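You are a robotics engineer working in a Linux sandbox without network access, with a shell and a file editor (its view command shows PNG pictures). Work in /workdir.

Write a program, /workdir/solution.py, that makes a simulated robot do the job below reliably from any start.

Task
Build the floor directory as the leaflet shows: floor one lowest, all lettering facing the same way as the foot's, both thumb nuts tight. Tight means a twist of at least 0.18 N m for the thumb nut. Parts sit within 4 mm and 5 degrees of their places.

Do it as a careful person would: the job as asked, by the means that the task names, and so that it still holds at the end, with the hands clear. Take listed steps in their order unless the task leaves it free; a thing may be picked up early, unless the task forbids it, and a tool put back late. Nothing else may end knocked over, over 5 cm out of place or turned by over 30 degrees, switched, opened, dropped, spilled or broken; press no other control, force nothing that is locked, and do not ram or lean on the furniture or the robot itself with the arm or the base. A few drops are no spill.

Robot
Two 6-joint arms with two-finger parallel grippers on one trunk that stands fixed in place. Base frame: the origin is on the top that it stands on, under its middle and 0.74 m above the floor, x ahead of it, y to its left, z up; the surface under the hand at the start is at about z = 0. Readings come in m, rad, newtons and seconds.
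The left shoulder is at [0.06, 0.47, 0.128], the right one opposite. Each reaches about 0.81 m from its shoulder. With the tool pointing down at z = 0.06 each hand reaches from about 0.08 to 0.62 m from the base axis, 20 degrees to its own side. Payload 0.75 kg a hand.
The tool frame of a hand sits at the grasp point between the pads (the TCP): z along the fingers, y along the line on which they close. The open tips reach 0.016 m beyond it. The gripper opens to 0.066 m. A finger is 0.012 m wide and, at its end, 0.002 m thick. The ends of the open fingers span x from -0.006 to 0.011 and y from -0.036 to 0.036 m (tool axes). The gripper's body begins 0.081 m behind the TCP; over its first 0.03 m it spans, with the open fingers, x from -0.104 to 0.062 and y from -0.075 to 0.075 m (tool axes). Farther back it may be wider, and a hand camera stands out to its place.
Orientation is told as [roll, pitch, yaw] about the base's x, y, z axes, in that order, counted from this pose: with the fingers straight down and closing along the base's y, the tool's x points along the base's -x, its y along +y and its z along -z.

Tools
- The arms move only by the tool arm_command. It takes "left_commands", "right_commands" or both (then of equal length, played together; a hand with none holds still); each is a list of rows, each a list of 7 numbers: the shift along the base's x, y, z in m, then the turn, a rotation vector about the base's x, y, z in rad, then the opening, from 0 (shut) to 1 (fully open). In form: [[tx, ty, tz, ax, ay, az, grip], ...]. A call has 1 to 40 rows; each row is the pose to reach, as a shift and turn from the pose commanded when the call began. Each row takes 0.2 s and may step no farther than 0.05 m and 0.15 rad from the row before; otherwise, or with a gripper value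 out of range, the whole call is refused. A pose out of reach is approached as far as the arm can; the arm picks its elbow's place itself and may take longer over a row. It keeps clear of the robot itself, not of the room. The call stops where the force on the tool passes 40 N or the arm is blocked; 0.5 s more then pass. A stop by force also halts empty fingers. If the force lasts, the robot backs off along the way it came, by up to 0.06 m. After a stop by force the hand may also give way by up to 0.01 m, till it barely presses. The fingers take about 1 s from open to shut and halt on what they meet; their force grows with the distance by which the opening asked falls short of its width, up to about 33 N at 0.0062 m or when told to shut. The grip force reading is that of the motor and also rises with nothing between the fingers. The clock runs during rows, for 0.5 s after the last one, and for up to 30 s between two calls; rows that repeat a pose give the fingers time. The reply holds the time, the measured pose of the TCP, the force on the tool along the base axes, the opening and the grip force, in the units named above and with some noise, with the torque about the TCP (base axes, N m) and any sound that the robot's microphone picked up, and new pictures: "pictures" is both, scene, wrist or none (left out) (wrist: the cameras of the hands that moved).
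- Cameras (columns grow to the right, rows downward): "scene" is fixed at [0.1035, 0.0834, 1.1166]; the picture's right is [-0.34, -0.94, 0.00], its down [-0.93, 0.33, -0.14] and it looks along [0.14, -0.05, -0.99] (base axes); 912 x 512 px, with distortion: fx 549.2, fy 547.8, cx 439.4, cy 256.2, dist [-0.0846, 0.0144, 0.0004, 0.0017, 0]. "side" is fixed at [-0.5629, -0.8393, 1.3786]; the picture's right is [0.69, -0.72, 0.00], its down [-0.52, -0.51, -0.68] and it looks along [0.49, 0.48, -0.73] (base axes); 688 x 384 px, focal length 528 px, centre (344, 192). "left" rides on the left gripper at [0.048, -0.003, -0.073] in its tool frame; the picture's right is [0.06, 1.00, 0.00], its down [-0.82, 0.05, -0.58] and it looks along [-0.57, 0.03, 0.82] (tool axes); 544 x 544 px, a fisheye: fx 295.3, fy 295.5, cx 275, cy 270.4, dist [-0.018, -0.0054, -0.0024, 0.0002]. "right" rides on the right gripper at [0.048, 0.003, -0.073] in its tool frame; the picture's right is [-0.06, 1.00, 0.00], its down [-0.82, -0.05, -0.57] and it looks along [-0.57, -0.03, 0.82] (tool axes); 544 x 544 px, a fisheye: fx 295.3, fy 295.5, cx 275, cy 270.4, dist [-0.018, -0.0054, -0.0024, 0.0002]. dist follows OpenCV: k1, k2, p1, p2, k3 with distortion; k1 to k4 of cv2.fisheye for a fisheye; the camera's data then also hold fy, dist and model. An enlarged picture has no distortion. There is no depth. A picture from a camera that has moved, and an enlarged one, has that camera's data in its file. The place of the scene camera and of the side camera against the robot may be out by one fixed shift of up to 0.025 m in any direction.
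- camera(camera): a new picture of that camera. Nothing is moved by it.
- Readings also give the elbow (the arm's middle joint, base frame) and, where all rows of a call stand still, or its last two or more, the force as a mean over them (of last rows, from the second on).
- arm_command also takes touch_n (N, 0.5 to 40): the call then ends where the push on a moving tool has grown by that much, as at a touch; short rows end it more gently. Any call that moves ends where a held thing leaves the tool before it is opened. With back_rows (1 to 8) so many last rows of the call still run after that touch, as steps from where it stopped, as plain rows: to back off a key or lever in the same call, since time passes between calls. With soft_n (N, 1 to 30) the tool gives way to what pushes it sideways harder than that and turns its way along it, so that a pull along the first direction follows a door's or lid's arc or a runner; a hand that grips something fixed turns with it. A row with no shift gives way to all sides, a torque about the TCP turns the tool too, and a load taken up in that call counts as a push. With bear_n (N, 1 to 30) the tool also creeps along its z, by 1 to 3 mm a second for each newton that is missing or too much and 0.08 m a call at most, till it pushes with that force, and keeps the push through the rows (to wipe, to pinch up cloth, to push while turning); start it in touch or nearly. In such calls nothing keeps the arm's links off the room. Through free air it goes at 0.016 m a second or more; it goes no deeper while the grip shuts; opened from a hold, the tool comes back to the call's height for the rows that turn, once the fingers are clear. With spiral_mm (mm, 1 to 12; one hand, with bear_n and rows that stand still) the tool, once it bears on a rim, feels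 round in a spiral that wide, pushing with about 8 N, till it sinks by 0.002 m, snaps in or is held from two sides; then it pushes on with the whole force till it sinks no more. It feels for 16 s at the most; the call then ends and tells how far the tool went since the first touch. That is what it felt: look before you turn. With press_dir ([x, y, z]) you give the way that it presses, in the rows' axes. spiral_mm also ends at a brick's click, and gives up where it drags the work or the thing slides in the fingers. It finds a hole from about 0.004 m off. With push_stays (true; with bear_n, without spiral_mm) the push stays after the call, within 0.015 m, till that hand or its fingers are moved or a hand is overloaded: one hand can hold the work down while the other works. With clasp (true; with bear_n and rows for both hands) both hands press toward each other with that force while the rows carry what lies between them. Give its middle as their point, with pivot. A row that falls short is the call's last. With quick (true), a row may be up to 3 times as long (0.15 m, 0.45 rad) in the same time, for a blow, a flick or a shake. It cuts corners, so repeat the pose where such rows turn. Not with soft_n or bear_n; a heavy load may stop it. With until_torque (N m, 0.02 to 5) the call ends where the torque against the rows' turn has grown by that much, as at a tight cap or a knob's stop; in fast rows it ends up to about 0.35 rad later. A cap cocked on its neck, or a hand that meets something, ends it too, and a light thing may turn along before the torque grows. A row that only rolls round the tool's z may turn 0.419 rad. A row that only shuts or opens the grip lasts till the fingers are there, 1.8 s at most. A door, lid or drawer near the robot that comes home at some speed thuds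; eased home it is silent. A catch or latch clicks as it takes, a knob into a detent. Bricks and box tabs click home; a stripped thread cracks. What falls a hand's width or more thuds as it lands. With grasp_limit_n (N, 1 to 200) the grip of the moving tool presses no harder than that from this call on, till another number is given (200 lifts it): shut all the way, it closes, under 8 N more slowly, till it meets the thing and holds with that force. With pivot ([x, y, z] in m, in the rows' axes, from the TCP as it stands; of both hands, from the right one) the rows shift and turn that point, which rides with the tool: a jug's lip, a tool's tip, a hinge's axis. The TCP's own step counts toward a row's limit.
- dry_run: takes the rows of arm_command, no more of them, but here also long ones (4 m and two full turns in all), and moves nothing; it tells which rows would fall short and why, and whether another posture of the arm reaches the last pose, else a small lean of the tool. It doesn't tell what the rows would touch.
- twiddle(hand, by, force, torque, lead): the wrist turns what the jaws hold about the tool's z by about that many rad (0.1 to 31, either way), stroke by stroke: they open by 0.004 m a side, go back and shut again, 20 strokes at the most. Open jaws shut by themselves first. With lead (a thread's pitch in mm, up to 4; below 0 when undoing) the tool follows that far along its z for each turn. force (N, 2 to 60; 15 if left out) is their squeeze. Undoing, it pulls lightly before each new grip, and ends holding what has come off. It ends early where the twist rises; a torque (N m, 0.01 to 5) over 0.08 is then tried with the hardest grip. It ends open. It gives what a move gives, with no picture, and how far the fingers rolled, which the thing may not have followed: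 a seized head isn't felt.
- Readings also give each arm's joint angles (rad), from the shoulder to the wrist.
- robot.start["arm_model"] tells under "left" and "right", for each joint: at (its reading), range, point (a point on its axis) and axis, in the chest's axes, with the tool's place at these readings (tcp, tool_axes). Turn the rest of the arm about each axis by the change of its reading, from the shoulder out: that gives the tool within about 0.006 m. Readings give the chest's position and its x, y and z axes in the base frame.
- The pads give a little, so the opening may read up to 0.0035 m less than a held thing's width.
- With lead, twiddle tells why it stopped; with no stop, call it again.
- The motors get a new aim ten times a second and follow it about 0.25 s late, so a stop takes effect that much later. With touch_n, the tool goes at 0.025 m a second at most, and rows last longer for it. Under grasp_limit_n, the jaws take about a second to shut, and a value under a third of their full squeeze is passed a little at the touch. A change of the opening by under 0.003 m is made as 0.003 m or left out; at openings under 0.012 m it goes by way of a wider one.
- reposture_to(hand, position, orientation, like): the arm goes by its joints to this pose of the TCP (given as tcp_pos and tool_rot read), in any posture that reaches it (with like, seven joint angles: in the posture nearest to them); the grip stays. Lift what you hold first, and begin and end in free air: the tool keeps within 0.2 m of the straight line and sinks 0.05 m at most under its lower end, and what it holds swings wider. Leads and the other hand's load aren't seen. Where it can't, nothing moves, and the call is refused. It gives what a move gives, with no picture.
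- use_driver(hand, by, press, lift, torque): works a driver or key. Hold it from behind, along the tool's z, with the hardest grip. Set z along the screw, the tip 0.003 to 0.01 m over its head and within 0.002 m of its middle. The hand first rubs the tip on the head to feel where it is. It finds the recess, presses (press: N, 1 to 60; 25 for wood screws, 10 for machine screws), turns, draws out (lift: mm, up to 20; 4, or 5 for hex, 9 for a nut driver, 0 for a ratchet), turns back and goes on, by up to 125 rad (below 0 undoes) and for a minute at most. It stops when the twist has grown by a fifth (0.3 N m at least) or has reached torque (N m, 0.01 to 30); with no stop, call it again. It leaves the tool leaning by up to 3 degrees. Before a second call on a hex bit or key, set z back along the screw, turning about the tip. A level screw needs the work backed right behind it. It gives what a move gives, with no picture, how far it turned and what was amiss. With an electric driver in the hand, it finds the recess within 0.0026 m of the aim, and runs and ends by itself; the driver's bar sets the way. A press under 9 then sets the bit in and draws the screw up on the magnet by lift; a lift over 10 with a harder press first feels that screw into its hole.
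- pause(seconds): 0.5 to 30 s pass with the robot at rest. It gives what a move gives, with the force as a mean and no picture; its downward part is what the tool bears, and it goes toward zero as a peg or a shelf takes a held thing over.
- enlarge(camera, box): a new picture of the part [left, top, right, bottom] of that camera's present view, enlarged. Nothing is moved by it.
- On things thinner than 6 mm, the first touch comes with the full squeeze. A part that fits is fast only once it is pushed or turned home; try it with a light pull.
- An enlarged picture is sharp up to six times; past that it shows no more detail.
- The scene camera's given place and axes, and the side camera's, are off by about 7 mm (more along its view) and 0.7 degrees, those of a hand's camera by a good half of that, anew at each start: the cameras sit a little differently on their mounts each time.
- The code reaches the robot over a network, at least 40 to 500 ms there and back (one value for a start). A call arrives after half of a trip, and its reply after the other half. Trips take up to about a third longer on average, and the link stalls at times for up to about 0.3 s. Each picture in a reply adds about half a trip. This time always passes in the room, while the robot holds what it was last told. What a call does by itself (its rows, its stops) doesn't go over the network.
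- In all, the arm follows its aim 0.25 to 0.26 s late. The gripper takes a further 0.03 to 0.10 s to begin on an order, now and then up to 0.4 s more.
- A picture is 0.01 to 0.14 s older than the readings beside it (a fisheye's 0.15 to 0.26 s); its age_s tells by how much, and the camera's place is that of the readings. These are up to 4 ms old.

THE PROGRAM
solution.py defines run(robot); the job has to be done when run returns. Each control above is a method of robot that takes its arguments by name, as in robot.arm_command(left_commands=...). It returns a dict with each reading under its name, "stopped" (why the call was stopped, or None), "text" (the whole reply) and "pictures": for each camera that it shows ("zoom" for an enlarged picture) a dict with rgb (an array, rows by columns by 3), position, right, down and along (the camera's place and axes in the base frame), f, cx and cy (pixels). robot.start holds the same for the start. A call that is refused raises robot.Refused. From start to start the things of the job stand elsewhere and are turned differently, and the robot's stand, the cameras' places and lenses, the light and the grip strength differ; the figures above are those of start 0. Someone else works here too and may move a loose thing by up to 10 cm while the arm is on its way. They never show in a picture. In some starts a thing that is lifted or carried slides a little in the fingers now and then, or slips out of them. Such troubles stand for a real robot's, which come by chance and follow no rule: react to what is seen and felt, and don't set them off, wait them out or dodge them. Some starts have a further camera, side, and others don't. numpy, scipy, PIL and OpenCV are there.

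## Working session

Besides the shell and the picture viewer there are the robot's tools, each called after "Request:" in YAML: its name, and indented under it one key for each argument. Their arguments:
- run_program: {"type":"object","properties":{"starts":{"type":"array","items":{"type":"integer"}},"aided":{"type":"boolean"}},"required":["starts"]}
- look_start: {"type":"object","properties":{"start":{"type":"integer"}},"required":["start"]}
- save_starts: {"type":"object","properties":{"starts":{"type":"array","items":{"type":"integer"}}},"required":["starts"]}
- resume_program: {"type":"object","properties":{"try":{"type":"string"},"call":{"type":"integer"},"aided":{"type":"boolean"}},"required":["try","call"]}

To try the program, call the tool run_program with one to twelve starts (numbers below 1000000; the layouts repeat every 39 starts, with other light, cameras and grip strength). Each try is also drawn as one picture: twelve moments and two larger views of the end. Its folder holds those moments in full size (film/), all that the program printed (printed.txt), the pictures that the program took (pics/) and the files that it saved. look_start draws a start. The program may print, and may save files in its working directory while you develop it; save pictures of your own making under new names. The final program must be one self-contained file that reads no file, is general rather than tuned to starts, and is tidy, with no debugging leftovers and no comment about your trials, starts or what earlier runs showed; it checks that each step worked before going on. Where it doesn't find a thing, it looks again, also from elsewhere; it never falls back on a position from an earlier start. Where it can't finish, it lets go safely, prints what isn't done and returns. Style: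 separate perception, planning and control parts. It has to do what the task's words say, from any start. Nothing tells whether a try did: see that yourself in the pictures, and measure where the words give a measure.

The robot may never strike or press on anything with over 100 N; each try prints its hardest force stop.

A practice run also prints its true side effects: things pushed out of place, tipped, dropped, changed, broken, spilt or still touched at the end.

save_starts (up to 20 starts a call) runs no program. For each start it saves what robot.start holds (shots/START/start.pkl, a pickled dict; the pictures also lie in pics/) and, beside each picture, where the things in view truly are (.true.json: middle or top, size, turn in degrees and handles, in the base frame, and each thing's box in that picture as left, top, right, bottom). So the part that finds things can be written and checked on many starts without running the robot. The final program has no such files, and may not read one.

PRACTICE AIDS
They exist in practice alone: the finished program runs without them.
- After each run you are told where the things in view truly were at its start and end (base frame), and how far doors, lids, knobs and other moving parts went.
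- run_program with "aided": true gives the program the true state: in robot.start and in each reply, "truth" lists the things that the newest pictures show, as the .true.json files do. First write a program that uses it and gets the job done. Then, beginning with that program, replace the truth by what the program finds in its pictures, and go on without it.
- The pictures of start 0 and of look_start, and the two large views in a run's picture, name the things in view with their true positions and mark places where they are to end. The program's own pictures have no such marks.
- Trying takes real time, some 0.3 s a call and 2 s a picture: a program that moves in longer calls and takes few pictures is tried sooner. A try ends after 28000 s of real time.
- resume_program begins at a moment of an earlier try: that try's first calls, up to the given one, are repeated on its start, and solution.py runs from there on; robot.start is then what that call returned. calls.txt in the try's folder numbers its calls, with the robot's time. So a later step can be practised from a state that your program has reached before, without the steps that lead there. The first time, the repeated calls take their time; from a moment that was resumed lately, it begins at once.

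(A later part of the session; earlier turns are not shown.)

```bash
cd /workdir && cat src/f_belief.py src/g_survey.py
```

```text
# ======================================================================================================
# Perception: what is believed about arms, cameras and things
# ======================================================================================================

class Belief:
    """One covariance over the errors of all poses; every fitted picture corrects all that it bears on."""

    def __init__(self):
        self.cov, self.members = np.zeros((0, 0)), []

    def enrol(self, member):
        self.members.append(member)
        self.cov = np.pad(self.cov, (0, 6))
        return slice(len(self.cov) - 6, len(self.cov))

    def fade(self, slot, keep, doubt):
        """Keep a share of what is known about six errors and fill up with fresh doubt."""
        self.cov[slot] *= keep
        self.cov[:, slot] *= keep
        self.cov[slot, slot] += (1 - keep ** 2) * np.diag(doubt ** 2)

    def relation(self, body, other):
        """How the errors move a body against another one, as a small move in the body's frame."""
        return adjoint(inverse(body.pose)) @ (body.slope() - other.slope())

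    def worst(self, body, other, points):
        """The largest doubt about points of a body against another one, as a vector in the base frame."""
        slopes = [adjoint(shift(*-np.asarray(point)))[:3] @ self.relation(body, other) for point in points]
        values, vectors = max((np.linalg.eigh(slope @ self.cov @ slope.T) for slope in slopes), key=lambda e: e[0][-1])
        return body.pose[:3, :3] @ vectors[:, -1] * np.sqrt(values[-1])

    def learn(self, fit, slope, noise):
        back = np.linalg.inv(fit.root)
        slope, noise, sharpness = back @ slope, back @ noise @ back.T, np.linalg.inv(fit.cov)
        news = sharpness - np.eye(6)
        gain = self.cov @ slope.T @ np.linalg.inv(np.eye(6) + news @ (slope @ self.cov @ slope.T + noise))
        change = gain @ sharpness @ fit.x
        self.cov = self.cov - gain @ news @ slope @ self.cov
        self.cov = (self.cov + self.cov.T) / 2
        for number, member in enumerate(self.members):
            member.absorb(change[6 * number:6 * number + 6])


class Limb:
    """An arm's joints: the motors' readings and their constant offsets."""

    def __init__(self, belief, hand):
        self.belief, self.hand, self.parent = belief, hand, None
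        self.slot, self.read, self.offset, self.gap = belief.enrol(self), None, np.zeros(6), OPENING
        belief.fade(self.slot, 0, np.array([0.8, 0.9, 0.9, 2.3, 1.8, 1.8]) * DEG)

    @property
    def joints(self):
        return self.read + self.offset

    @property
    def pose(self):
        return tool_at(self.hand, self.joints)

    def slope(self):
        _, points, axes = arm_chain(self.hand, self.joints)
        slope = np.zeros((6, len(self.belief.cov)))
        slope[:, self.slot] = np.hstack([np.cross(points, axes), axes]).T
        return slope

    def absorb(self, change):
        self.offset = self.offset + change


class Body:
    """A thing, a camera or a tool. It sits on a parent, or on the table if that is None."""

    def __init__(self, belief, name, shape, parent, local, doubt):
        self.belief, self.name, self.shape, self.slot = belief, name, shape, belief.enrol(self)
        self.attach(parent, local, doubt)

    def attach(self, parent, local, doubt, pivot=np.eye(4)):
        """The doubt is about small moves of the frame pivot, which is given in the body's frame."""
        self.parent, self.local, self.pivot = parent, local, pivot
        self.belief.fade(self.slot, 0, doubt)

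    def loosen(self, doubt):
        self.belief.cov[self.slot, self.slot] += np.diag(doubt ** 2)

    @property
    def pose(self):
        return self.parent.pose @ self.local if self.parent else self.local

    def rides_on(self, other):
        return self is other or isinstance(self.parent, Body) and self.parent.rides_on(other)

    def slope(self):
        slope = self.parent.slope() if self.parent else np.zeros((6, len(self.belief.cov)))
        slope[:, self.slot] += adjoint(self.pose @ self.pivot)
        return slope

    def absorb(self, change):
        self.local = self.local @ self.pivot @ small_move(change) @ inverse(self.pivot)


class World:
    """The believed state of the workplace."""

    SWAY = spread(0.7, 0.15)

    def __init__(self, start):
        self.belief, self.things = Belief(), []
        self.limbs = {hand: Limb(self.belief, hand) for hand in HANDS}
        self.tools, self.cameras = {}, {}
        for hand, limb in self.limbs.items():
            self.tools[hand] = Body(self.belief, hand + " tool", None, limb, np.eye(4), self.SWAY)
        for name, picture in start["pictures"].items():
            if name in HANDS:
                place = self.tools[name], camera_mount(name), spread((2.5, 2.5, 5), 0.3)
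            else:
                place = None, View(picture).given, spread((13, 13, 16), 0.5)
            self.cameras[name] = Body(self.belief, name, None, *place)
        self.note(start)

    def note(self, reply):
        for hand, limb in self.limbs.items():
            if hand + "_tcp_pos" in reply:
                motors = np.delete(reply[hand + "_joint angles"], 2) * JOINT_SIGN[hand]
                self.note_tool(hand, read_pose(reply, hand), motors)
                limb.gap = reply[hand + "_finger_gap"]

    def note_tool(self, hand, pose, near):
        """A new reading of a tool's pose. What is known of its sway fades as the arm moves."""
        limb, tool = self.limbs[hand], self.tools[hand]
        read = joints_for(hand, pose, near)
        read = near if read is None or np.abs(read - near).max() > 0.2 else read
        keep = 0.0 if limb.read is None else 0.98 * np.exp(-norm(read - limb.read))
        limb.read, tool.local = read, between(np.eye(4), tool.local, keep)
        self.belief.fade(tool.slot, keep, self.SWAY)

    @contextlib.contextmanager
    def supposing(self, hand, joints):
        """The world as it would be with an arm at other joint angles."""
        limb = self.limbs[hand]
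        read, limb.read = limb.read, joints - limb.offset
        yield
        limb.read = read

    def add(self, name, shape, parent, local, doubt):
        self.things.append(Body(self.belief, name, shape, parent, local, doubt))
        return self.things[-1]

    def thing(self, name):
        return next((thing for thing in self.things if thing.name == name), None)

    def load(self, hand):
        return next((thing for thing in self.things if thing.parent is self.tools[hand]), None)

    def loaded_shape(self, body):
        """A body's shape together with all that sits on it."""
        shape, back = Shape(), inverse(body.pose)
        for thing in self.things:
            if thing.rides_on(body):
                shape.add(thing.shape, back @ thing.pose)
        return shape

    def arm_balls(self, hand, joints=None, gap=None):
        limb = self.limbs[hand]
        tool, points, _ = arm_chain(hand, limb.joints if joints is None else joints)
        return np.vstack([moved_balls(tool, hand_balls(limb.gap if gap is None else gap)), link_balls(points)])

    def screen(self, camera, skip):
        """A test of which points, in a camera's frame, lie behind the arms or behind things not in skip."""
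        pose = self.cameras[camera].pose
        shapes = [(thing.shape, thing.pose, -0.0002) for thing in self.things if thing not in skip]
        shapes += [(finger_shape(round(self.limbs[h].gap, 3)), self.tools[h].pose, 0.0008) for h in HANDS]
        balls = np.vstack([self.arm_balls(h)[FINGERS + len(HAND_BALLS) * (h == camera):] for h in HANDS])
        shapes = [(shape, inverse(where) @ pose, grow) for shape, where, grow in shapes]

        def hidden(points):
            behind = balls_hide(balls, pose[:3, 3], apply(pose, points))
            for shape, back, grow in shapes:
                behind |= shape.hides(back[:3, 3], apply(back, points), grow)
            return behind

        return hidden


def read_pose(reply, hand):
    roll, pitch, yaw = reply[hand + "_tool_rot"]
    return frame(rot_z(yaw) @ rot_y(pitch) @ rot_x(roll) @ DOWN, reply[hand + "_tcp_pos"])


class Eyes:
    """Takes pictures and corrects the world's belief by them."""

    def __init__(self, robot, world):
        self.robot, self.world, self.belief = robot, world, world.belief
        self.whole = {name: View(picture) for name, picture in robot.start["pictures"].items()}

    def picture(self, camera, points=None):
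        """A new picture; enlarged round the given points, where that pays."""
        box = None if points is None else self._box(camera, points)
        if box is None:
            view = View(self.robot.camera(camera=camera)["pictures"][camera])
        else:
            view = View(self.robot.enlarge(camera=camera, box=box)["pictures"]["zoom"])
        view.camera = camera
        if camera in HANDS:
            self.world.note_tool(camera, view.given @ inverse(camera_mount(camera)), self.world.limbs[camera].read)
        return view

    def _box(self, camera, points):
        whole = self.whole[camera]
        pixels = whole.project(apply(inverse(self.world.cameras[camera].pose), points))
        pixels = np.clip(pixels, 0, whole.size)
        share = max(((np.ptp(pixels, axis=0) + 30) / whole.size).max(), 0.2)
        if share > 0.6:
            return None
        half = share * whole.size / 2
        middle = np.clip((pixels.min(0) + pixels.max(0)) / 2, half, whole.size - half)
        return [int(side) for side in np.r_[middle - half, middle + half]]

    def shown(self, camera, points, skip=()):
        """Which points of the base frame a camera should see."""
        seen = apply(inverse(self.world.cameras[camera].pose), points)
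        return self.whole[camera].shows(seen, 10) & ~self.world.screen(camera, skip)(seen)

    def noise(self, seen):
        """Covariance of what a fit gets wrong however well it matches, for a pose in the camera's frame."""
        ray = np.r_[inverse(seen)[:3, 3], 0, 0, 0]
        return np.diag(spread(0.15, 0.08) ** 2) + 0.002 ** 2 * np.outer(ray, ray)

    def fit(self, view, body, loaded=False, doubt=None, guess=np.eye(4)):
        """Fit a body, alone or with what sits on it, without learning from it."""
        camera = self.world.cameras[view.camera]
        seen = inverse(camera.pose) @ body.pose @ guess
        slope = self.belief.relation(body, camera)
        doubt = 1.5 * slope @ self.belief.cov @ slope.T + 4 * self.noise(seen) if doubt is None else np.diag(doubt ** 2)
        skip = [thing for thing in self.world.things if thing is body or loaded and thing.rides_on(body)]
        shape = self.world.loaded_shape(body) if loaded else body.shape
        return Fit(view, shape, seen, doubt, self.world.screen(view.camera, skip))

    def sight(self, view, body, loaded=False, doubt=None, least=0.5):
        """Fit a body and learn from it. True if it was found, False if not, None if too little is in view."""
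        fit = self.fit(view, body, loaded, doubt)
        if fit.count < 14:
            return None
        if fit.match < least:
            return False
        self.learn(view, body, fit)
        return True

    def learn(self, view, body, fit):
        noise = self.noise(fit.pose) + np.diag((0.03 * fit.root @ fit.x) ** 2)
        self.belief.learn(fit, self.belief.relation(body, self.world.cameras[view.camera]), noise)

    def sight_fingers(self, view):
        """Finds where a hand's camera sits against its own fingers."""
        tool, camera = self.world.tools[view.camera], self.world.cameras[view.camera]
        slope, seen = self.belief.relation(tool, camera), inverse(camera.local)
        doubt = 1.5 * slope @ self.belief.cov @ slope.T + self.noise(seen)
        fit = Fit(view, finger_shape(round(self.world.limbs[view.camera].gap, 4)), seen, doubt, spacing=4)
        if fit.match > 0.7:
            self.learn(view, tool, fit)
        return fit.match > 0.7


# ======================================================================================================
# Perception: finding and telling apart the things of the job
# ======================================================================================================

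ON_TABLE = spread((40, 40, 0.4), (0.1, 0.1, 10))
SOUGHT = {"foot": (FOOT, dark), "rack": (FULL_RACK, wooden), "holder": (FULL_HOLDER, wooden), "rail": (RAIL, None),
          "first nut": (NUT, dark), "second nut": (NUT, dark)}
BOARD_COLOURS = {"red": (0.06, -0.86, -1.03), "orange": (0.31, -0.28, -0.95), "yellow": (0.27, 0.0, -1.0),
                 "green": (-0.63, -0.25, -0.8), "blue": (-0.66, -0.48, -0.13), "purple": (-0.33, -0.74, -0.27),
                 "grey": (-0.2, -0.27, -0.32), "plate": (0.38, 0.27, 0.17)}


class Survey:
    """Finds the things on the table, and finds them again when they are not where they were."""

    def __init__(self, world, eyes):
        self.world, self.eyes, self.card, self.anchored, self.votes = world, eyes, CardSearch(), set(), {}

    def missing(self):
        return [name for name in SOUGHT if not self.world.thing(name)]

    def study(self, view):
        """Check the known things in a picture and search it for the missing ones.
        A camera's pictures count once it has seen the foot, which can't be taken for anything else."""
        for name in SOUGHT:
            if self.world.thing(name):
                found = self.confirm(view, self.world.thing(name))
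            else:
                found = self.discover(view, name)
            if name == "foot":
                if not found and view.camera not in self.anchored:
                    return
                self.anchored.add(view.camera)
                self.place_leaflet(view)

    def confirm(self, view, thing):
        found = self.eyes.sight(view, thing, loaded=True, least=0.6)
        self.votes[thing.name] += {True: 1, None: 0, False: -1}[found]
        twin = any(t is not thing and t.shape is thing.shape and norm(t.pose[:2, 3] - thing.pose[:2, 3]) < 0.02
                   for t in self.world.things)
        if twin or self.votes[thing.name] <= 0:
            self.world.things = [other for other in self.world.things if not other.rides_on(thing)]
        return found

    def discover(self, view, name):
        shape, tint = SOUGHT[name]
        poses = self.seek(view, shape, tint)
        if not poses:
            return False
        pose = poses[0] if np.sin(yaw_of(poses[0])) < 0 else poses[0] @ flat_pose(0, 0, np.pi)
        if name == "rack":
            options = [pose @ shift(y=0.03 * step) for step in (-1, 0, 1)]
            (mismatch, order), pose = min(((self.board_order(view, option), option) for option in options), key=lambda o: o[0])
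            if mismatch > 0.35:
                return False
        thing = self.world.add(name, RACK if name == "rack" else shape, None, pose, ON_TABLE)
        if name == "rack":
            for board, y in zip(order, RACK_SLOTS):
                self.world.add(board, PLATE if board == "plate" else SLAT, thing, shift(0, y, RACK_FLOOR),
                               spread((1.5, 0.7, 0.2), (2, 0.1, 0.4)))
        self.votes[name] = 1
        return self.eyes.sight(view, thing, loaded=True, doubt=self.nearby(view, thing))

    def place_leaflet(self, view):
        if view.camera in HANDS:
            self.card.add(view, self.world.cameras[view.camera].pose)
        if self.card.best() is not None:
            leaflet = self.world.thing("leaflet") or self.world.add("leaflet", LEAFLET, None, np.eye(4), np.zeros(6))
            leaflet.local = self.card.best()

    def nearby(self, view, thing=None):
        """How far a shape may truly lie from the spot at which it matched a view from above."""
        return spread(4, 1.5) if view.camera in self.anchored else spread((7, 7, 15), 3)

    def seek(self, view, shape, tint, rests=(np.eye(4),), skip=(), around=None, reach=0.14):
        """The poses in which a shape is seen resting on the table, the best first."""
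        camera, hidden = self.world.cameras[view.camera].pose, self.world.screen(view.camera, skip)
        top = TopView(view, camera, hidden)
        allowed = top.shown & (np.abs(top.grid - (0.35, 0)) < (0.35, 0.62)).all(-1)
        for centre, radius in [((0, 0), 0.06)] + [(SHOULDER[hand][:2], 0.1) for hand in HANDS]:
            allowed &= np.linalg.norm(top.grid - centre, axis=-1) > radius
        for thing in self.world.things:
            if not thing.parent and thing not in skip:
                allowed &= footprint_gap(thing, top.grid) > 0.008
        if around is not None:
            allowed &= np.linalg.norm(top.grid - around[:2], axis=-1) < reach
        doubt, found = np.diag(self.nearby(view) ** 2), []
        for pose in (pose for rest in rests for pose in top.candidates(shape, rest, tint, allowed, 4)):
            fit = Fit(view, shape, inverse(camera) @ pose, doubt, hidden, starts=12, spacing=3)
            whole = len(Fit.outline(view, shape, fit.pose, None, 3)[0])
            if fit.count > max(13, 0.6 * whole) and fit.match > 0.7 and view.shows(fit.pose[:3, 3], 25):
                found.append((fit.score * fit.match, pose))
        return [pose for _, pose in sorted(found, key=lambda item: -item[0])]

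    def find_grooves(self, view):
        """Tell the two posts apart from their holder, each turned as its groove is seen."""
        holder = self.world.thing("holder")
        holder.shape = HOLDER
        posts = [self.world.add(name, POST, holder, shift(x, 0, HOLDER_FLOOR), spread((0.7, 0.7, 0.3), (0.3, 0.3, 2)))
                 for name, x in (("first post", -HOLDER_X), ("second post", HOLDER_X))]
        for post in posts:
            turns = [flat_pose(0, 0, quarter * np.pi / 2) for quarter in range(4)]
            fits = [self.eyes.fit(view, post, guess=quarter) for quarter in turns]
            post.local = post.local @ turns[int(np.argmax([fit.score - 0.5 * fit.count for fit in fits]))]
            self.eyes.sight(view, post)

    def board_order(self, view, rack):
        """Which board stands in which slot of a rack at this pose, and the worst mismatch of a colour."""
        camera, hidden = self.world.cameras[view.camera].pose, self.world.screen(view.camera, ())
        table, names, costs = table_colour(view, camera, hidden), list(BOARD_COLOURS), np.full((8, 8), 9.0)
        for (slot, y), (number, name) in itertools.product(enumerate(RACK_SLOTS), enumerate(names)):
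            height = RACK_FLOOR + (PLATE_HEIGHT if name == "plate" else SLAT_HEIGHT)
            for across in (-0.003, 0, 0.003):
                seen = apply(inverse(camera) @ rack, [(x, y + across, height) for x in np.linspace(-0.07, 0.07, 15)])
                seen = seen[view.shows(seen) & ~hidden(seen)]
                if len(seen) > 4:
                    off = np.median(view.colours(seen), 0) - table - BOARD_COLOURS[name]
                    costs[slot, number] = min(costs[slot, number], norm(off - 0.5 * off.mean()))
        slots, numbers = linear_sum_assignment(costs ** 2)
        return costs[slots, numbers].max(), [names[number] for number in numbers]


def footprint_gap(thing, spots):
    """How far spots on the table lie outside the rectangle that a thing covers."""
    corners = np.vstack([apply(thing.pose @ pose, half * BOX_CORNERS) for pose, half in thing.shape.blocks])[:, :2]
    axes = rot_z(yaw_of(thing.pose))[:2, :2]
    low, high, spots = (corners @ axes).min(0), (corners @ axes).max(0), np.asarray(spots)[..., :2] @ axes
    return np.linalg.norm(np.maximum(np.maximum(low - spots, spots - high), 0), axis=-1)
```

```bash
cd /workdir && cat src/k_control.py src/l_crew.py dev/hooks.py
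```

```text
# ======================================================================================================
# Control
# ======================================================================================================

class Stopped(Trouble):
    """The robot ended a move early."""


class Arm:
    """Moves one arm along true joint angles. The commands lead each joint by its sag and its friction,
    which depend on the side toward which it last moved and are learnt from where it comes to rest."""

    PLAY = np.array([2, 4, 4, 2, 3, 3]) * 0.001

    def __init__(self, robot, world, hand):
        self.robot, self.world, self.hand = robot, world, hand
        self.limb, self.tool = world.limbs[hand], world.tools[hand]
        self.aim, self.aim_known, self.opening = read_pose(robot.start, hand), False, OPENING
        self.side, self.bias, self.reply = np.zeros(6), np.zeros((2, 6)), robot.start

    def call(self, control, **arguments):
        self.reply = getattr(self.robot, control)(**arguments)
        self.world.note(self.reply)
        if self.reply["stopped"] or control == "twiddle":
            self.aim, self.aim_known = read_pose(self.reply, self.hand), False
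        return self.reply

    def regain_aim(self):
        """In free air: make the commanded pose known again."""
        if not self.aim_known:
            aim = tool_at(self.hand, self.limb.read + self.lead(self.limb.joints))
            angles = Rotation.from_matrix(aim[:3, :3] @ DOWN).as_euler("xyz")
            try:
                self.aim, self.aim_known, before = aim, True, self.aim
                self.call("reposture_to", hand=self.hand, position=aim[:3, 3].tolist(), orientation=angles.tolist())
            except self.robot.Refused:
                self.aim, self.aim_known = before, False

    def lead(self, q):
        tool, points, _ = arm_chain(self.hand, q)
        lever = norm((tool[:3, 3] - 0.1 * tool[:3, 2] - points[1])[:2])
        back = np.array([-3, -10 - 60 * lever, -15, -2.5, -4, -4]) * 0.001 + self.bias[0]
        forth = np.array([3, 0, -1, 2.5, 4, 4]) * 0.001 + self.bias[1]
        return back + (forth - back) * (self.side + 1) / 2

    def paced(self, path, pace):
        """The path's joint angles row by row, slower at both ends."""
        dense = np.vstack([path[:1]] + [np.linspace(a, b, 2 + int(norm(b - a) / 0.05))[1:] for a, b in zip(path, path[1:])])
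        tools = [tool_at(self.hand, q) for q in dense]
        steps = np.array([difference(b, a) for a, b in zip(tools, tools[1:])])
        rows = np.maximum(np.linalg.norm(steps[:, :3], axis=1) / 0.04, np.linalg.norm(steps[:, 3:], axis=1) / 0.13)
        clock = np.r_[0, np.cumsum(rows / pace + 1e-9)]
        ticks = np.cumsum(np.r_[0.5, np.ones(max(int(np.ceil(clock[-1] - 1)), 0)), 0.5])
        return np.array([np.interp(ticks * clock[-1] / ticks[-1], clock, joint) for joint in dense.T]).T

    def follow(self, path, pace=1.0, free=True, rest=2):
        """Move from the present joint angles along these. Only moves in free air teach the leads."""
        aims, last = [], self.limb.joints
        for q in self.paced([last] + list(path), pace):
            self.side, last = np.clip(self.side + (q - last) / self.PLAY, -1, 1), q
            aims.append(tool_at(self.hand, q - self.limb.offset + self.lead(q)))
        self.send(aims + aims[-1:] * rest)
        if free and rest:
            error = np.clip(last - self.limb.joints, -0.012, 0.012)
            self.bias = np.clip(self.bias + 0.6 * error * np.maximum(np.outer((-1, 1), self.side), 0), -0.03, 0.03)

    def send(self, aims, largest_turn=0.147, **options):
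        rows = [self.aim]
        for aim in aims:
            last, step = rows[-1], difference(aim, rows[-1])
            count = 1 + int(max(norm(step[:3]) / 0.049, norm(step[3:]) / largest_turn))
            rows += [displaced(last, step * k / count) for k in range(1, count + 1)]
        first = 1
        while first < len(rows):
            moves = [difference(aim, self.aim) for aim in rows[first:first + 40]]
            count = next((k for k, move in enumerate(moves) if norm(move[3:]) > 2.9), len(moves))
            first, self.aim = first + count, rows[first + count - 1]
            commands = [move.tolist() + [self.opening / OPENING] for move in moves[:count]]
            if self.call("arm_command", **{self.hand + "_commands": commands}, **options)["stopped"]:
                raise Stopped(self.reply["stopped"])

    def roll(self, angle, step, **options):
        """Turn the last joint alone, by this much a row."""
        count = int(np.ceil(abs(angle) / step))
        self.side[5] = np.clip(self.side[5] + angle / self.PLAY[5], -1, 1)
        self.send([self.aim @ frame(rot_z(angle * k / count)) for k in range(1, count + 1)], 0.41, **options)

    def twist(self):
        """The torque that opposes a forward roll."""
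        return -float(read_pose(self.reply, self.hand)[:3, 2] @ self.reply[self.hand + "_wrist_torque"])

    def joints_at(self, tool):
        q = joints_for(self.hand, tool @ inverse(self.tool.local), self.limb.joints)
        if q is None or (q - self.limb.offset < JOINT_LOW).any() or (q - self.limb.offset > JOINT_HIGH).any():
            raise Trouble(f"out of the {self.hand} arm's reach")
        return q

    def line(self, *tools, pace=0.5, free=True, rest=2):
        """Move the tool in straight lines through these true poses."""
        path = []
        for a, b in zip((self.tool.pose,) + tools, tools):
            count = 1 + int(norm(difference(b, a) * (1, 1, 1, 0.2, 0.2, 0.2)) / 0.01)
            path += [self.joints_at(between(a, b, k / count)) for k in range(1, count + 1)]
        self.follow(path, pace, free, rest)

    def miss(self, tool, points):
        """How far points that ride with the tool lie from where they would at this pose of it."""
        return apply(self.tool.pose, points) - apply(tool, points)

    def settle(self, tool, points, across=0.001, height=0.002, tries=4):
        """Move to a pose until points that ride with the tool are there, in plan and in height."""
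        for _ in range(tries):
            self.line(tool)
            miss = self.miss(tool, points)
            if np.linalg.norm(miss[:, :2], axis=1).max() < across and np.abs(miss[:, 2]).max() < height:
                return True
        return False

    def grip(self, opening):
        self.opening = float(np.clip(opening, 0, OPENING))
        self.send([self.aim])


# ======================================================================================================
# Control: skills of the two arms and their cameras
# ======================================================================================================

IN_FINGERS = spread((1.5, 0.2, 1.5), (2, 1.5, 0.7))
SLIDE = spread((2, 0.05, 2), (0.7, 1.5, 0.2))


def corners_of(thing):
    return np.vstack([apply(thing.pose @ pose, half * BOX_CORNERS) for pose, half in thing.shape.blocks])


class Crew:
    """Travels, looks, picks up, hands over and lets go."""

    def __init__(self, robot):
        self.world = World(robot.start)
        self.eyes = Eyes(robot, self.world)
        self.survey = Survey(self.world, self.eyes)
        self.arms = {hand: Arm(robot, self.world, hand) for hand in HANDS}
        self.widths = {}

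    def travel(self, hand, goal, opening=None, ask=True):
        """Move to joint angles by a free way; the other arm makes room if need be and ask allows it."""
        arm, world = self.arms[hand], self.world
        arm.regain_aim()
        gap = max(arm.limb.gap, opening or 0)
        for last_chance in (not ask, True):
            room = Room(world, hand, gap)
            crowded = room.clearance(goal) < min(0.04, Room(world, hand, gap, alone=True).clearance(goal) - 0.001)
            route = None if crowded and not last_chance else Route(room, arm.limb.joints, goal).find()
            if route or last_chance:
                break
            self.park(other_hand(hand), ask=False)
        if not route:
            raise Trouble(f"no free way for the {hand} arm")
        arm.opening = arm.opening if opening is None else opening
        arm.follow(route[1:])

    def go(self, hand, tool, opening=None, ask=True):
        goal = posture(hand, tool)
        self.travel(hand, self.arms[hand].joints_at(tool) if goal is None else goal, opening, ask)

    def park(self, hand, ask=True):
        self.go(hand, parking_pose(hand), ask=ask)

    def watch(self, hand, points, distance, wish, keep_off=()):
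        """Bring an empty hand's camera to where it shows the points; False if there is no such place."""
        joints = viewpoint(self.world, self.eyes, hand, points, distance, wish, keep_off)
        if joints is not None:
            self.travel(hand, joints, OPENING, ask=False)
        return joints is not None

    def look(self, camera, things, points=None):
        """Take a picture and fit these things in turn; tells for each what Eyes.sight does."""
        view = self.eyes.picture(camera, points)
        return [self.eyes.sight(view, thing) for thing in things]

    def holder_of(self, thing):
        return next((hand for hand in HANDS if self.world.load(hand) is thing), None)

    def held(self, hand):
        return Grasp(inverse(self.world.load(hand).local), self.widths[hand], 0.0)

    def close_on(self, hand, thing, grasp, ask=True):
        """Approach a thing by sight and shut the fingers on it."""
        arm, support = self.arms[hand], thing.parent if thing.parent in self.world.things else None
        self.go(hand, backed(thing.pose @ grasp.pose, Transfer.HOVER), open_gap(grasp.width), ask)
        for distance in (0.02, 0.0):
            view = self.eyes.picture(hand)
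            if support:
                self.eyes.sight(view, support, loaded=True)
            if self.eyes.sight(view, thing) is False:
                raise Lost(thing)
            arm.line(backed(thing.pose @ grasp.pose, distance), pace=0.4)
        arm.settle(thing.pose @ grasp.pose, [PAD], across=0.0015, height=0.002, tries=2)
        arm.grip(0)
        if not grasp.width - 0.0045 < arm.limb.gap < grasp.width + 0.0015:
            self.let_go(hand, grasp.width)
            raise Lost(thing)
        # The fingers centre the thing and square it up; along their faces it stays where it was seen.
        slip = difference(inverse(arm.tool.pose) @ thing.pose @ grasp.pose, np.eye(4)) * (1, 0, 1, 0, 1, 0)
        thing.attach(arm.tool, small_move(slip) @ inverse(grasp.pose), IN_FINGERS, pivot=grasp.pose @ shift(*PAD))
        self.widths[hand] = grasp.width

    def let_go(self, hand, width, retreat=None):
        arm = self.arms[hand]
        arm.grip(open_gap(width))
        arm.line(backed(arm.tool.pose, 0.05) if retreat is None else retreat, rest=0)

    def pick(self, hand, thing, grasp):
        self.close_on(hand, thing, grasp)
        arm = self.arms[hand]
        arm.line(raised(arm.tool.pose, Transfer.LIFT), pace=0.3)
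        self.look(hand, [thing])

    def hand_over(self, giver, thing, grasp, pose):
        width = self.widths[giver]
        self.go(giver, pose @ inverse(thing.local))
        thing.loosen(SLIDE)
        self.close_on(other_hand(giver), thing, grasp, ask=False)
        self.let_go(giver, width)

    def set_down(self, hand, thing, pose):
        arm = self.arms[hand]
        self.go(hand, raised(pose, Transfer.LIFT) @ inverse(thing.local))
        thing.loosen(SLIDE)
        self.look(hand, [thing])
        arm.settle(raised(pose, 0.006) @ inverse(thing.local), [PAD], across=0.003, height=0.001, tries=2)
        arm.line(raised(pose, -0.001) @ inverse(thing.local), pace=0.15, free=False)
        thing.attach(None, flat_pose(*thing.pose[:2, 3], yaw_of(thing.pose)), spread((2.5, 2.5, 0.4), (0.1, 0.1, 3)))
        self.let_go(hand, self.widths[hand])

    def bring(self, thing, mating):
        """Get a thing into a hand that can mate it; gives the hand and the variant of the mating."""
        transfer = Transfer(self.world, thing, mating)
        for _ in range(6):
            hand = self.holder_of(thing)
            if hand is None:
                hand, grasp = transfer.pick()
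                self.pick(hand, thing, grasp)
            held = self.held(hand)
            cost, variant = mating.options(hand, [held])[0]
            if cost < np.inf and cost <= transfer.change_cost(hand, held) + 3:
                return hand, variant
            spot = transfer.relay(hand, held) if thing.shape is NUT and held.pose[2, 2] < -0.6 else None
            meeting = transfer.handover(hand, held) if spot is None else None
            if spot is not None:
                self.set_down(hand, thing, spot)
            elif meeting:
                self.hand_over(hand, thing, *meeting)
            elif cost < np.inf:
                return hand, variant
            else:
                break
        raise Trouble(f"no fit grasp on the {thing.name}")




# ---- development hooks (not part of the final program) ----
import pickle,time,glob,io,os,sys,traceback
_SH={n:v for n,v in list(globals().items()) if isinstance(v,Shape)}
_G=globals(); _T0=time.time(); _LOG=open('log.txt','w',buffering=1); np.set_printoptions(precision=1,suppress=True,linewidth=220)
class _Rob:
    def __init__(s,r,n=0): s.r=r; s.start=r.start; s.Refused=r.Refused; s.n=n; s.t=r.start['time_s']; s.last=r.start; s.truth=None
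    def __getattr__(s,n):
        def f(**k):
            try: r=getattr(s.r,n)(**k)
            except s.Refused as e: s.n+=1; log('REFUSED',n,e); raise
            s.n+=1; s.t=r.get('time_s',s.t); s.last=r
            if r.get('truth'): s.truth=r['truth']
            if r.get('stopped') or n=='twiddle': log('STOP' if r.get('stopped') else 'CALL',n,r.get('stopped'),r['text'][:300].replace('\n',' | ') if n!='arm_command' else '')
            for l in r['text'].split('\n'):
                if any(w in l.lower() for w in ('sound','heard','thud','click','note')): log('TEXT',l[:200])
            return r
        return f
def log(*a): print(f'{ROB.n:4d} {ROB.t:6.1f}',*a,file=_LOG)
class _P(pickle.Pickler):
    def persistent_id(s,o):
        if isinstance(o,_Rob): return 'ROB'
        if isinstance(o,Shape):
            for n,v in _SH.items():
                if v is o: return n
        if isinstance(o,type) and _G.get(o.__name__) is o and o.__module__==Shape.__module__: return o.__name__
class _U(pickle.Unpickler):
    def persistent_load(s,n): return ROB if n=='ROB' else _G[n]
def _vstate(s): return {k:v for k,v in s.__dict__.items() if k not in ('tone','logs')}
View.__getstate__=_vstate
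def checkpoint(tag):
    for a in JOB.crew.arms.values(): a.reply={k:v for k,v in a.reply.items() if k!='pictures'}
    c=JOB.crew.survey.card; JOB.crew.survey.card=None if 'survey' in JOB.done else c
    _P(open(f'ck_{ROB.n:04d}_{ROB.t:.1f}.pkl','wb')).dump(JOB); JOB.crew.survey.card=c; log('CHECKPOINT',tag,f'real {time.time()-_T0:.0f}')
def _canvas(view): return (255*(view.rgb[...,::-1]/255)**.75).astype(np.uint8)
def _dots(im,px,color):
    for u in px: cv2.circle(im,(int(u[0]*16),int(u[1]*16)),11,color,-1,cv2.LINE_AA,4)
_fit=Eyes.fit
def _fit2(s,view,body,*a,**k):
    f=_fit(s,view,body,*a,**k)
    if not hasattr(view,'im'): view.im=_canvas(view); view.n=ROB.n
    if f.count: _dots(view.im,Fit.outline(view,f.shape,f.pose,f.hidden,7)[1],(0,255,0) if f.match>.6 else (0,0,255))
    cv2.imwrite(f'o_{view.n:04d}.jpg',view.im,[1,88]); m=f.root@f.x
    log(f'  fit {view.camera:5s} {body.name:11s} n={f.count:3d} m={f.match:.2f} |x|={norm(f.x):.1f}',m[:3]*1e3,m[3:]/DEG)
    return f
Eyes.fit=_fit2
def _wrap(cls,name,before=None,after=None):
    old=getattr(cls,name)
    def f(s,*a,**k):
        if before: before(s,*a,**k)
        r=old(s,*a,**k)
        if after: after(s,r,*a,**k)
        return r
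    setattr(cls,name,f)
def _gs(g): return f'pad{apply(g.pose,PAD)*1e3} z{g.pose[:3,2].round(2).tolist()} x{g.pose[:3,0].round(1).tolist()}'
def _place(T): return f'{T[:3,3]*1e3} {turn_vector(T)/DEG}'
def _force(a): return np.array(a.reply.get(a.hand+'_ft_force',(0,0,0)))
_wrap(Crew,'close_on',lambda s,h,t,g,**k:log('CLOSE_ON',h,t.name,_gs(g)),lambda s,r,h,t,g,**k:log(' held',_gs(s.held(h)),'gap',round(s.arms[h].limb.gap*1e3,1)))
_wrap(Crew,'travel',None,lambda s,r,h,q,*a,**k:log(' travel',h,s.arms[h].tool.pose[:3,3]*1e3,'err',difference(tool_at(h,q),s.arms[h].tool.pose)[:3]*1e3))
_wrap(Crew,'bring',None,lambda s,r,*a:(log('BROUGHT',r),checkpoint('brought')))
_wrap(Fitter,'measure',None,lambda s,r,*a,**k:log(' measured',_place(s.place()),'sd',(lambda J:np.sqrt(np.diag(J@s.world.belief.cov@J.T)))(s.world.belief.relation(s.thing,s.foot))*1e3,s.world.load(s.hand) and _gs(s.crew.held(s.hand))))
_wrap(Fitter,'hover',None,lambda s,r,p,pts,*a,**k:log(' hover',r,(apply(s.place(),pts)-apply(p,pts)).ravel()*1e3,'F',_force(s.arm)))
def _slid(s,r,*p,**k):
    d=difference(s.place(),p[-1]); log(' slide',d[:3]*1e3,d[3:]/DEG,'F',_force(s.arm))
    if PEEK: peek(s)
    if SNAP and s.thing.shape is not POST: s.crew.eyes.robot.enlarge(camera=s.watcher,box=s.crew.eyes._box(s.watcher,apply(s.foot.pose,(s.sights[:,None]+.02*BOX_CORNERS).reshape(-1,3))) or [40,40,500,500])
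_wrap(Fitter,'slide',None,_slid)
_steps=Job.steps
def _steps2(s):
    for name,step in _steps(s):
        if name in s.done: continue
        log('STEP',name); yield name,step
        checkpoint('after '+name); print(name,ROB.n,round(ROB.t),end='; ')
        if name==UNTIL: return
Job.steps=_steps2
def peek(s):
    global log
    w=s.world; saved=pickle.loads(pickle.dumps([w.belief.cov]+[getattr(m,'local',getattr(m,'offset',None)) for m in w.belief.members])); L=log; log=lambda *a:None
    s.thing.loosen(spread(1,1.5)); l0=s.thing.local.copy(); s.crew.look(s.watcher,s.targets()+[s.thing],apply(s.foot.pose,spots(s.sights,.03))); log=L
    if s.thing.shape is POST: c=POST_HALF*s.variant[1]; d=(apply(inverse(s.seat)@s.place(),c)-c-(0,0,.028))*1e3*(*-s.variant[1][:2],1)
    else: d=_place(s.place())
    log('   PEEK',d,'inhand',difference(s.thing.local,l0)[3:]/DEG)
    w.belief.cov=saved[0]
    for m,v in zip(w.belief.members,saved[1:]): setattr(m,'local' if hasattr(m,'local') else 'offset',v)
_wrap(Belief,'worst',None,lambda s,r,b,o,p:log('  worst',o.name,r*1e3))
def _rolled(a,r,ang,step,**k): ang>0 and log(f' roll {ang:.2f} q6 {a.limb.read[5]:.3f} lag {joints_for(a.hand,a.aim,a.limb.read)[5]-a.limb.read[5]:.3f} twist {a.twist():.2f} gap {a.limb.gap*1e3:.1f}',[(x['centre'],x['yaw']) for x in ROB.truth or [] if x['name']=='thumb nut' and x['centre'][2]>.1])
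_wrap(Arm,'roll',None,_rolled)
_wrap(NutFitter,'take_hold',None,lambda s,r,*a:log(' hold',apply(inverse(s.arm.tool.pose)@s.thing.pose,.0105*EZ)*1e3,f'height {s.height()*1e3:.1f} tilt {180-lean_of(s.arm.tool.pose)/DEG:.1f}'))
_wrap(Fitter,'withdraw',lambda s:(log('WITHDRAW'),print('retry',s.thing.name,end='; ')))
SNAP=False; UNTIL=None; PEEK=False
def run(robot):
    global ROB,JOB
    ROB=_Rob(robot); t=robot.start['time_s']
    if t>0:
        start=os.path.basename(os.getcwd()).split('_')[1]
        F=sorted(glob.glob(f'/workdir/runs/*_{start}*/ck_*.pkl'),key=lambda f:(round(abs(float(f.split('_')[-1][:-4])-t),1),[-ord(c) for c in f]))
        ROB.n=int(F[0].split('_')[-2]); JOB=_U(open(F[0],'rb')).load(); log('RESUMED',F[0],t)
    else: JOB=Job(ROB)
    try: JOB.work()
    except Exception as e:
        log(traceback.format_exc()); print('FAILED',repr(e))
    log('END',f'real {time.time()-_T0:.0f}')
```

```bash
cd /workdir && cat src/h_room.py src/j_mate.py
```

```text
# ======================================================================================================
# Planning: room for the arms
# ======================================================================================================

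class Trouble(Exception):
    """A step did not work out."""


class Lost(Trouble):
    """A thing is not where it was believed to be."""

    def __init__(self, thing):
        super().__init__(f"the {thing.name} is not where it should be")
        self.thing = thing


POSTURE_LOW = np.array([-2.6, -1.6, 0.42, -2.9, 0.22, -2.95])
POSTURE_HIGH = np.array([2.6, 1.1, 2.95, 2.9, 2.1, 2.95])
FIXTURES = [(shift(0, 0, 0.6), np.array([0.045, 0.045, 0.6])), (shift(0.8, 0, 0.5), np.array([0.05, 1, 0.5])),
            (shift(-0.3, 0, 0.5), np.array([0.05, 1, 0.5])), (shift(0, 0.9, 0.5), np.array([1, 0.05, 0.5])),
            (shift(0, -0.9, 0.5), np.array([1, 0.05, 0.5]))]
PLINTHS = [(shift(0.03, 0.47 * side, 0.04), np.array([0.1, 0.075, 0.04])) for side in (-1, 1)]


def other_hand(hand):
    return HANDS[hand == "left"]


def posture(hand, tool):
    """Joint angles for a pose of the tool, away from the limits and singularities; else None."""
    q = joints_for(hand, tool)
    return q if q is not None and (q > POSTURE_LOW).all() and (q < POSTURE_HIGH).all() else None


def strain(q):
    """How near a posture is to full stretch, a straight wrist or a joint's limit."""
    limits = np.minimum(q - POSTURE_LOW, POSTURE_HIGH - q).min()
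    return (0.45 / (q[2] - 0.197)) ** 4 + (0.35 / q[4]) ** 2 + 0.05 / (limits + 0.05) + 0.1 * q[3] ** 2


def bulk_balls(shape):
    """Balls that enclose a long thing, in its own frame."""
    balls = []
    for pose, half in shape.blocks:
        axis = int(half.argmax())
        radius = norm(np.delete(half, axis))
        for along in np.linspace(-1, 1, 1 + int(1.6 * half[axis] / radius)) * max(half[axis] - radius / 2, 0):
            balls.append(np.r_[apply(pose, along * np.eye(3)[axis]), radius])
    return np.array(balls)


def ball_gap(these, those):
    return (np.linalg.norm(these[:, None, :3] - those[:, :3], axis=-1) - these[:, 3:] - those[:, 3]).min()


class Room:
    """What one arm has to keep clear of. The fingers may come near the things in touching, and the table,
    unless touching is None; the things in without are left out; so is the other arm if alone."""

    def __init__(self, world, hand, gap=None, touching=None, without=(), alone=False):
        self.hand, other, load = hand, other_hand(hand), world.load(hand)
        self.balls = hand_balls(world.limbs[hand].gap if gap is None else gap)
        self.touching = touching is not None
        if load and load not in without and not self.touching:
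            self.balls = np.vstack([self.balls, moved_balls(load.local, bulk_balls(load.shape))])
        things = [t for t in world.things if t is not load and t not in without and not (alone and t is world.load(other))]
        blocks = [(t.pose @ pose, half, t in (touching or ())) for t in things for pose, half in t.shape.blocks]
        blocks += [(pose, half, False) for pose, half in FIXTURES + PLINTHS]
        backs = np.array([inverse(pose) for pose, _, _ in blocks])
        self.turns, self.shifts = backs[:, :3, :3].reshape(-1, 3).T, backs[:, :3, 3].ravel()
        self.halves = np.array([half for _, half, _ in blocks]).ravel()
        self.excused = np.zeros((len(self.balls) + 9, len(blocks)))
        self.excused[:FINGERS] = [near for _, _, near in blocks]
        self.excused[-3:, -len(PLINTHS):] = 1
        self.others = None if alone else world.arm_balls(other)

    def apart(self, balls):
        outside = np.maximum(np.abs(balls[:, :3] @ self.turns + self.shifts) - self.halves, 0)
        return np.sqrt((outside ** 2).reshape(len(balls), -1, 3).sum(-1)) - balls[:, 3:]

    def spare(self, shape, pose):
        """The room round a thing that is held at this pose."""
        balls = moved_balls(pose, bulk_balls(shape))
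        return min(self.apart(balls).min(), (balls[:, 2] - balls[:, 3]).min())

    def clearance(self, q):
        tool, points, _ = arm_chain(self.hand, q)
        links, hand = link_balls(points), moved_balls(tool, self.balls)
        balls = np.vstack([hand, links[:9]])
        apart = self.apart(balls) + self.excused
        low = balls[FINGERS * self.touching:]
        least = min(apart.min(), (low[:, 2] - low[:, 3]).min(), ball_gap(hand, links[7:]))
        return least if self.others is None else min(least, ball_gap(balls, self.others))

    def cost(self, tools, least):
        """The hardship of holding the tool at all these poses; infinite if one is out of reach or too tight."""
        postures = list(itertools.takewhile(lambda q: q is not None, (posture(self.hand, tool) for tool in tools)))
        if len(postures) < len(tools) or np.abs(np.diff(postures, axis=0)).max(initial=0) > 1.5:
            return np.inf
        tightest = np.inf
        for q in postures:
            tightest = min(tightest, self.clearance(q))
            if tightest < least:
                return np.inf
        return max(strain(q) for q in postures) + (0.012 / (tightest + 0.002)) ** 2


class Route:
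    """A way through joint space that keeps a margin, which shrinks near ends that lie in tight places."""

    MARGIN, LEVERS = 0.03, np.array([0.55, 0.55, 0.45, 0.3, 0.3, 0.15])

    def __init__(self, room, start, goal):
        self.room, self.start, self.goal = room, start, goal
        self.ends = [(q, room.clearance(q) - 0.004) for q in (start, goal)]

    def length(self, a, b):
        return np.linalg.norm((b - a) * self.LEVERS, axis=-1)

    def slack(self, q):
        return self.room.clearance(q) - min(self.MARGIN, *(near + 0.12 * self.length(q, end) for end, near in self.ends))

    def advance(self, a, b):
        """How far, as a share, the straight way from a to b is free."""
        length, done, safe = self.length(a, b) + 1e-9, 0.0, 0.0
        while True:
            slack = self.slack(a + (b - a) * min(done, 1))
            if slack < 0:
                return safe
            if done >= 1:
                return 1.0
            safe, done = done, done + max(0.7 * slack, 0.008) / length

    def find(self):
        if self.advance(self.start, self.goal) == 1:
            return [self.start, self.goal]
        random = np.random.default_rng(0)
        trees = [([self.start], [None]), ([self.goal], [None])]
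        for attempt in range(1200):
            width = np.array([0.4, 0.4, 0.4, 0.25, 0.25, 0.3]) * (0.6 + attempt / 400)
            target = self.start + (self.goal - self.start) * random.uniform() + width * random.normal(size=6)
            target = np.clip(target - (0, 0.2, 0, 0, 0, 0), POSTURE_LOW, POSTURE_HIGH)
            for nodes, parents in trees[::(-1) ** attempt]:
                nearest = int(self.length(np.array(nodes), target).argmin())
                share = self.advance(nodes[nearest], target)
                if share == 0:
                    break
                target = nodes[nearest] + share * (target - nodes[nearest])
                nodes.append(target)
                parents.append(nearest)
            if self.length(trees[0][0][-1], trees[1][0][-1]) < 1e-9:
                return self.shortened(self.branch(*trees[0])[::-1] + self.branch(*trees[1])[1:], random)
        return None

    @staticmethod
    def branch(nodes, parents):
        numbers = [len(nodes) - 1]
        while parents[numbers[-1]] is not None:
            numbers.append(parents[numbers[-1]])
        return [nodes[number] for number in numbers]

    def shortened(self, path, random):
        for _ in range(40):
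            if len(path) < 3:
                break
            i, j = sorted(random.choice(len(path) - 1, 2, replace=False))
            a, b = (path[k] + (path[k + 1] - path[k]) * random.uniform() for k in (i, j))
            if self.advance(a, b) == 1:
                path = path[:i + 1] + [a, b] + path[j + 1:]
        return path


def viewing_pose(hand, point, bearing, elevation, distance):
    """The tool's pose from which its camera sees a point above the fingertips."""
    rotation = rot_z(bearing) @ rot_y(elevation + 18 * DEG - np.pi / 2) @ DOWN
    ray = np.array([np.cos(elevation) * np.cos(bearing), np.cos(elevation) * np.sin(bearing), -np.sin(elevation)])
    return frame(rotation, point - distance * ray - rotation @ camera_mount(hand)[:3, 3])


def parking_pose(hand):
    return frame(DOWN, (0.34, 0.56 if hand == "left" else -0.56, 0.32))


# ======================================================================================================
# Planning: the matings
# ======================================================================================================

class Mating:
    """How a part goes to its place. A variant is one way to do it; path(variant) gives the part's poses from
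    the hover to the seat in the foot's frame, and unfit(grasp) the hardship of doing it with a grasp."""

    RETREAT, LEAST = 0.05, 0.002

    def __init__(self, world, thing):
        self.world, self.thing, self.foot = world, thing, world.thing("foot")

    def built(self):
        return [thing for thing in self.world.things if thing.rides_on(self.foot)]

    def posts(self):
        return sorted((thing for thing in self.built() if thing.shape is POST), key=lambda post: post.local[0, 3])

    def anchor(self, variant):
        """The foot's frame, shifted and turned to fit the tops of the posts, which have some play."""
        tops = [apply(post.local, POST_LENGTH * EZ) for post in self.posts()]
        (x, y, z), (dx, dy, _) = (tops[0] + tops[1]) / 2, tops[1] - tops[0]
        return self.foot.pose @ flat_pose(x, y, np.arctan2(dy, dx), z - POST_TOP)

    def tools(self, variant, grasp):
        anchor = self.anchor(variant)
        tools = [anchor @ pose @ grasp.pose for pose in self.path(variant)]
        return tools + [self.retreat(tools[-1])]

    def retreat(self, tool):
        return backed(tool, self.RETREAT)

    def options(self, hand, grasps):
        """For each grasp, the least hardship of the mating, and the variant that has it."""
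        rooms = functools.lru_cache(None)(
            lambda width: Room(self.world, hand, open_gap(width), self.built(), [self.thing], alone=True))
        options = []
        for grasp in grasps:
            unfit = self.unfit(grasp)
            costs = [unfit + rooms(grasp.width).cost(self.tools(variant, grasp), self.LEAST) if unfit < np.inf else unfit
                     for variant in self.variants]
            options.append((min(costs), self.variants[int(np.argmin(costs))]))
        return options


def pivoted(pose, point, vector):
    """A pose turned by a rotation vector about a point, both given in its own frame."""
    return pose @ small_move(np.r_[0, 0, 0, vector], point)


class PostMating(Mating):
    """A post leans so that one corner dips into the socket, is pushed into the socket's corner, and rises upright."""

    LEAN, INSET = 13 * DEG, 0.005

    def __init__(self, world, thing, sides):
        super().__init__(world, thing)
        self.variants = [(side, np.array([u, v, 0])) for side in sides for u in (-1, 1) for v in (-1, 1)]

    def anchor(self, variant):
        return self.foot.pose

    def seat(self, variant):
        return flat_pose(variant[0] * SOCKET_X, 0, np.pi * (variant[0] > 0), SOCKET_FLOOR)

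    def stage(self, variant, lean, inset, depth):
        corner = variant[1]
        upright = self.seat(variant) @ shift(*corner * (SOCKET_HALF - POST_HALF - inset) + (FOOT_TOP - SOCKET_FLOOR - depth) * EZ)
        return pivoted(upright, POST_HALF * corner, lean * np.cross(EZ, corner))

    def path(self, variant):
        return [self.stage(variant, self.LEAN, self.INSET, -0.02), self.stage(variant, 0, 0, 0.008), self.seat(variant)]

    def unfit(self, grasp):
        return 0.0 if apply(grasp.pose, PAD)[2] > 0.17 else np.inf


class SlatMating(Mating):
    """A slat is rolled so that its lower edge finds the grooves, rolled back, and lowered onto the stack."""

    ROLL, INSET, LEAST = 33 * DEG, 0.0033, 0.003

    def __init__(self, world, thing, floor):
        super().__init__(world, thing)
        self.floor, self.variants = floor, [-1, 1]

    def seat(self, variant=None):
        return shift(z=FOOT_TOP + self.floor * SLAT_HEIGHT)

    def stage(self, side, roll, inset, depth):
        upright = shift(0, side * (GROOVE_HALF - THICKNESS / 2 - inset), POST_TOP - depth)
        return pivoted(upright, side * THICKNESS / 2 * EY, -side * roll * EX)

    def path(self, variant):
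        heights = np.arange(self.seat()[2, 3], POST_TOP, 0.026)[::-1]
        return [self.stage(variant, self.ROLL, self.INSET, depth) for depth in (-0.04, 0)] + [shift(z=z) for z in heights]

    def retreat(self, tool):
        return raised(tool, POST_TOP + 0.045 - tool[2, 3])

    def unfit(self, grasp):
        pad = apply(grasp.pose, PAD)
        return (pad[0] / 0.03) ** 2 if grasp.width == THICKNESS and grasp.pose[2, 2] < 0 and abs(pad[0]) < 0.06 else np.inf


class RailMating(Mating):
    variants = [0, np.pi]

    def seat(self, variant):
        return flat_pose(0, 0, variant, POST_TOP)

    def path(self, variant):
        return [raised(self.seat(variant), 0.045), self.seat(variant)]

    def unfit(self, grasp):
        pad = apply(grasp.pose, PAD)
        return (pad[0] / 0.04) ** 2 if grasp.pose[2, 2] < -0.7 and abs(pad[0]) < 0.07 else np.inf


class NutMating(Mating):
    def __init__(self, world, thing, sides):
        super().__init__(world, thing)
        self.variants = [(side, yaw) for side in sides for yaw in np.arange(0, 2 * np.pi, np.pi / 6)]

    def post(self, variant):
        return self.posts()[variant[0] > 0]

    def anchor(self, variant):
        top = apply(self.post(variant).local, (POST_LENGTH + 0.02) * EZ)
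        return self.foot.pose @ shift(*top - (variant[0] * SOCKET_X, 0, POST_TOP + 0.02))

    def seat(self, variant):
        return flat_pose(variant[0] * SOCKET_X, 0, variant[1], POST_TOP + RAIL_THICKNESS)

    def path(self, variant):
        seat = self.seat(variant)
        return [raised(seat, 0.028), seat @ flat_pose(0, 0, 0.5, 0.012), seat @ flat_pose(0, 0, -0.5, 0.012), seat]

    def retreat(self, tool):
        return backed(tool, 0.03)

    def unfit(self, grasp):
        lean = np.arccos(-grasp.pose[2, 2].clip(-1, 1))
        return (lean / (4 * DEG)) ** 2 if lean < 18 * DEG else np.inf


class PlateMating(Mating):
    """The plate leans so that one corner dips into the rail's slot, like a post."""

    ROLL, PITCH = 20 * DEG, 3 * DEG
    variants = [np.array([u, v, 0]) for u in (-1, 1) for v in (-1, 1)]

    def anchor(self, variant):
        rail = self.world.thing("rail").local
        return self.foot.pose @ flat_pose(*rail[:2, 3], np.arctan(rail[1, 0] / rail[0, 0]), rail[2, 3] - POST_TOP)

    def seat(self, variant=None):
        return shift(z=POST_TOP + RAIL_THICKNESS)

    def stage(self, corner, share, inset, depth):
        upright = shift(*corner * (0.001 - np.asarray(inset)) + (POST_TOP + RAIL_HEIGHT - depth) * EZ)
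        lean = share * np.array([-corner[1] * self.ROLL, corner[0] * self.PITCH, 0])
        return pivoted(upright, corner * (PLATE_HALF, THICKNESS / 2, 0), lean)

    def path(self, variant):
        return [self.stage(variant, 1, 0.004, -0.02), self.seat()]

    def unfit(self, grasp):
        pad = apply(grasp.pose, PAD)
        return (pad[0] / 0.04) ** 2 if grasp.width == THICKNESS and grasp.pose[2, 2] < 0 else np.inf
```

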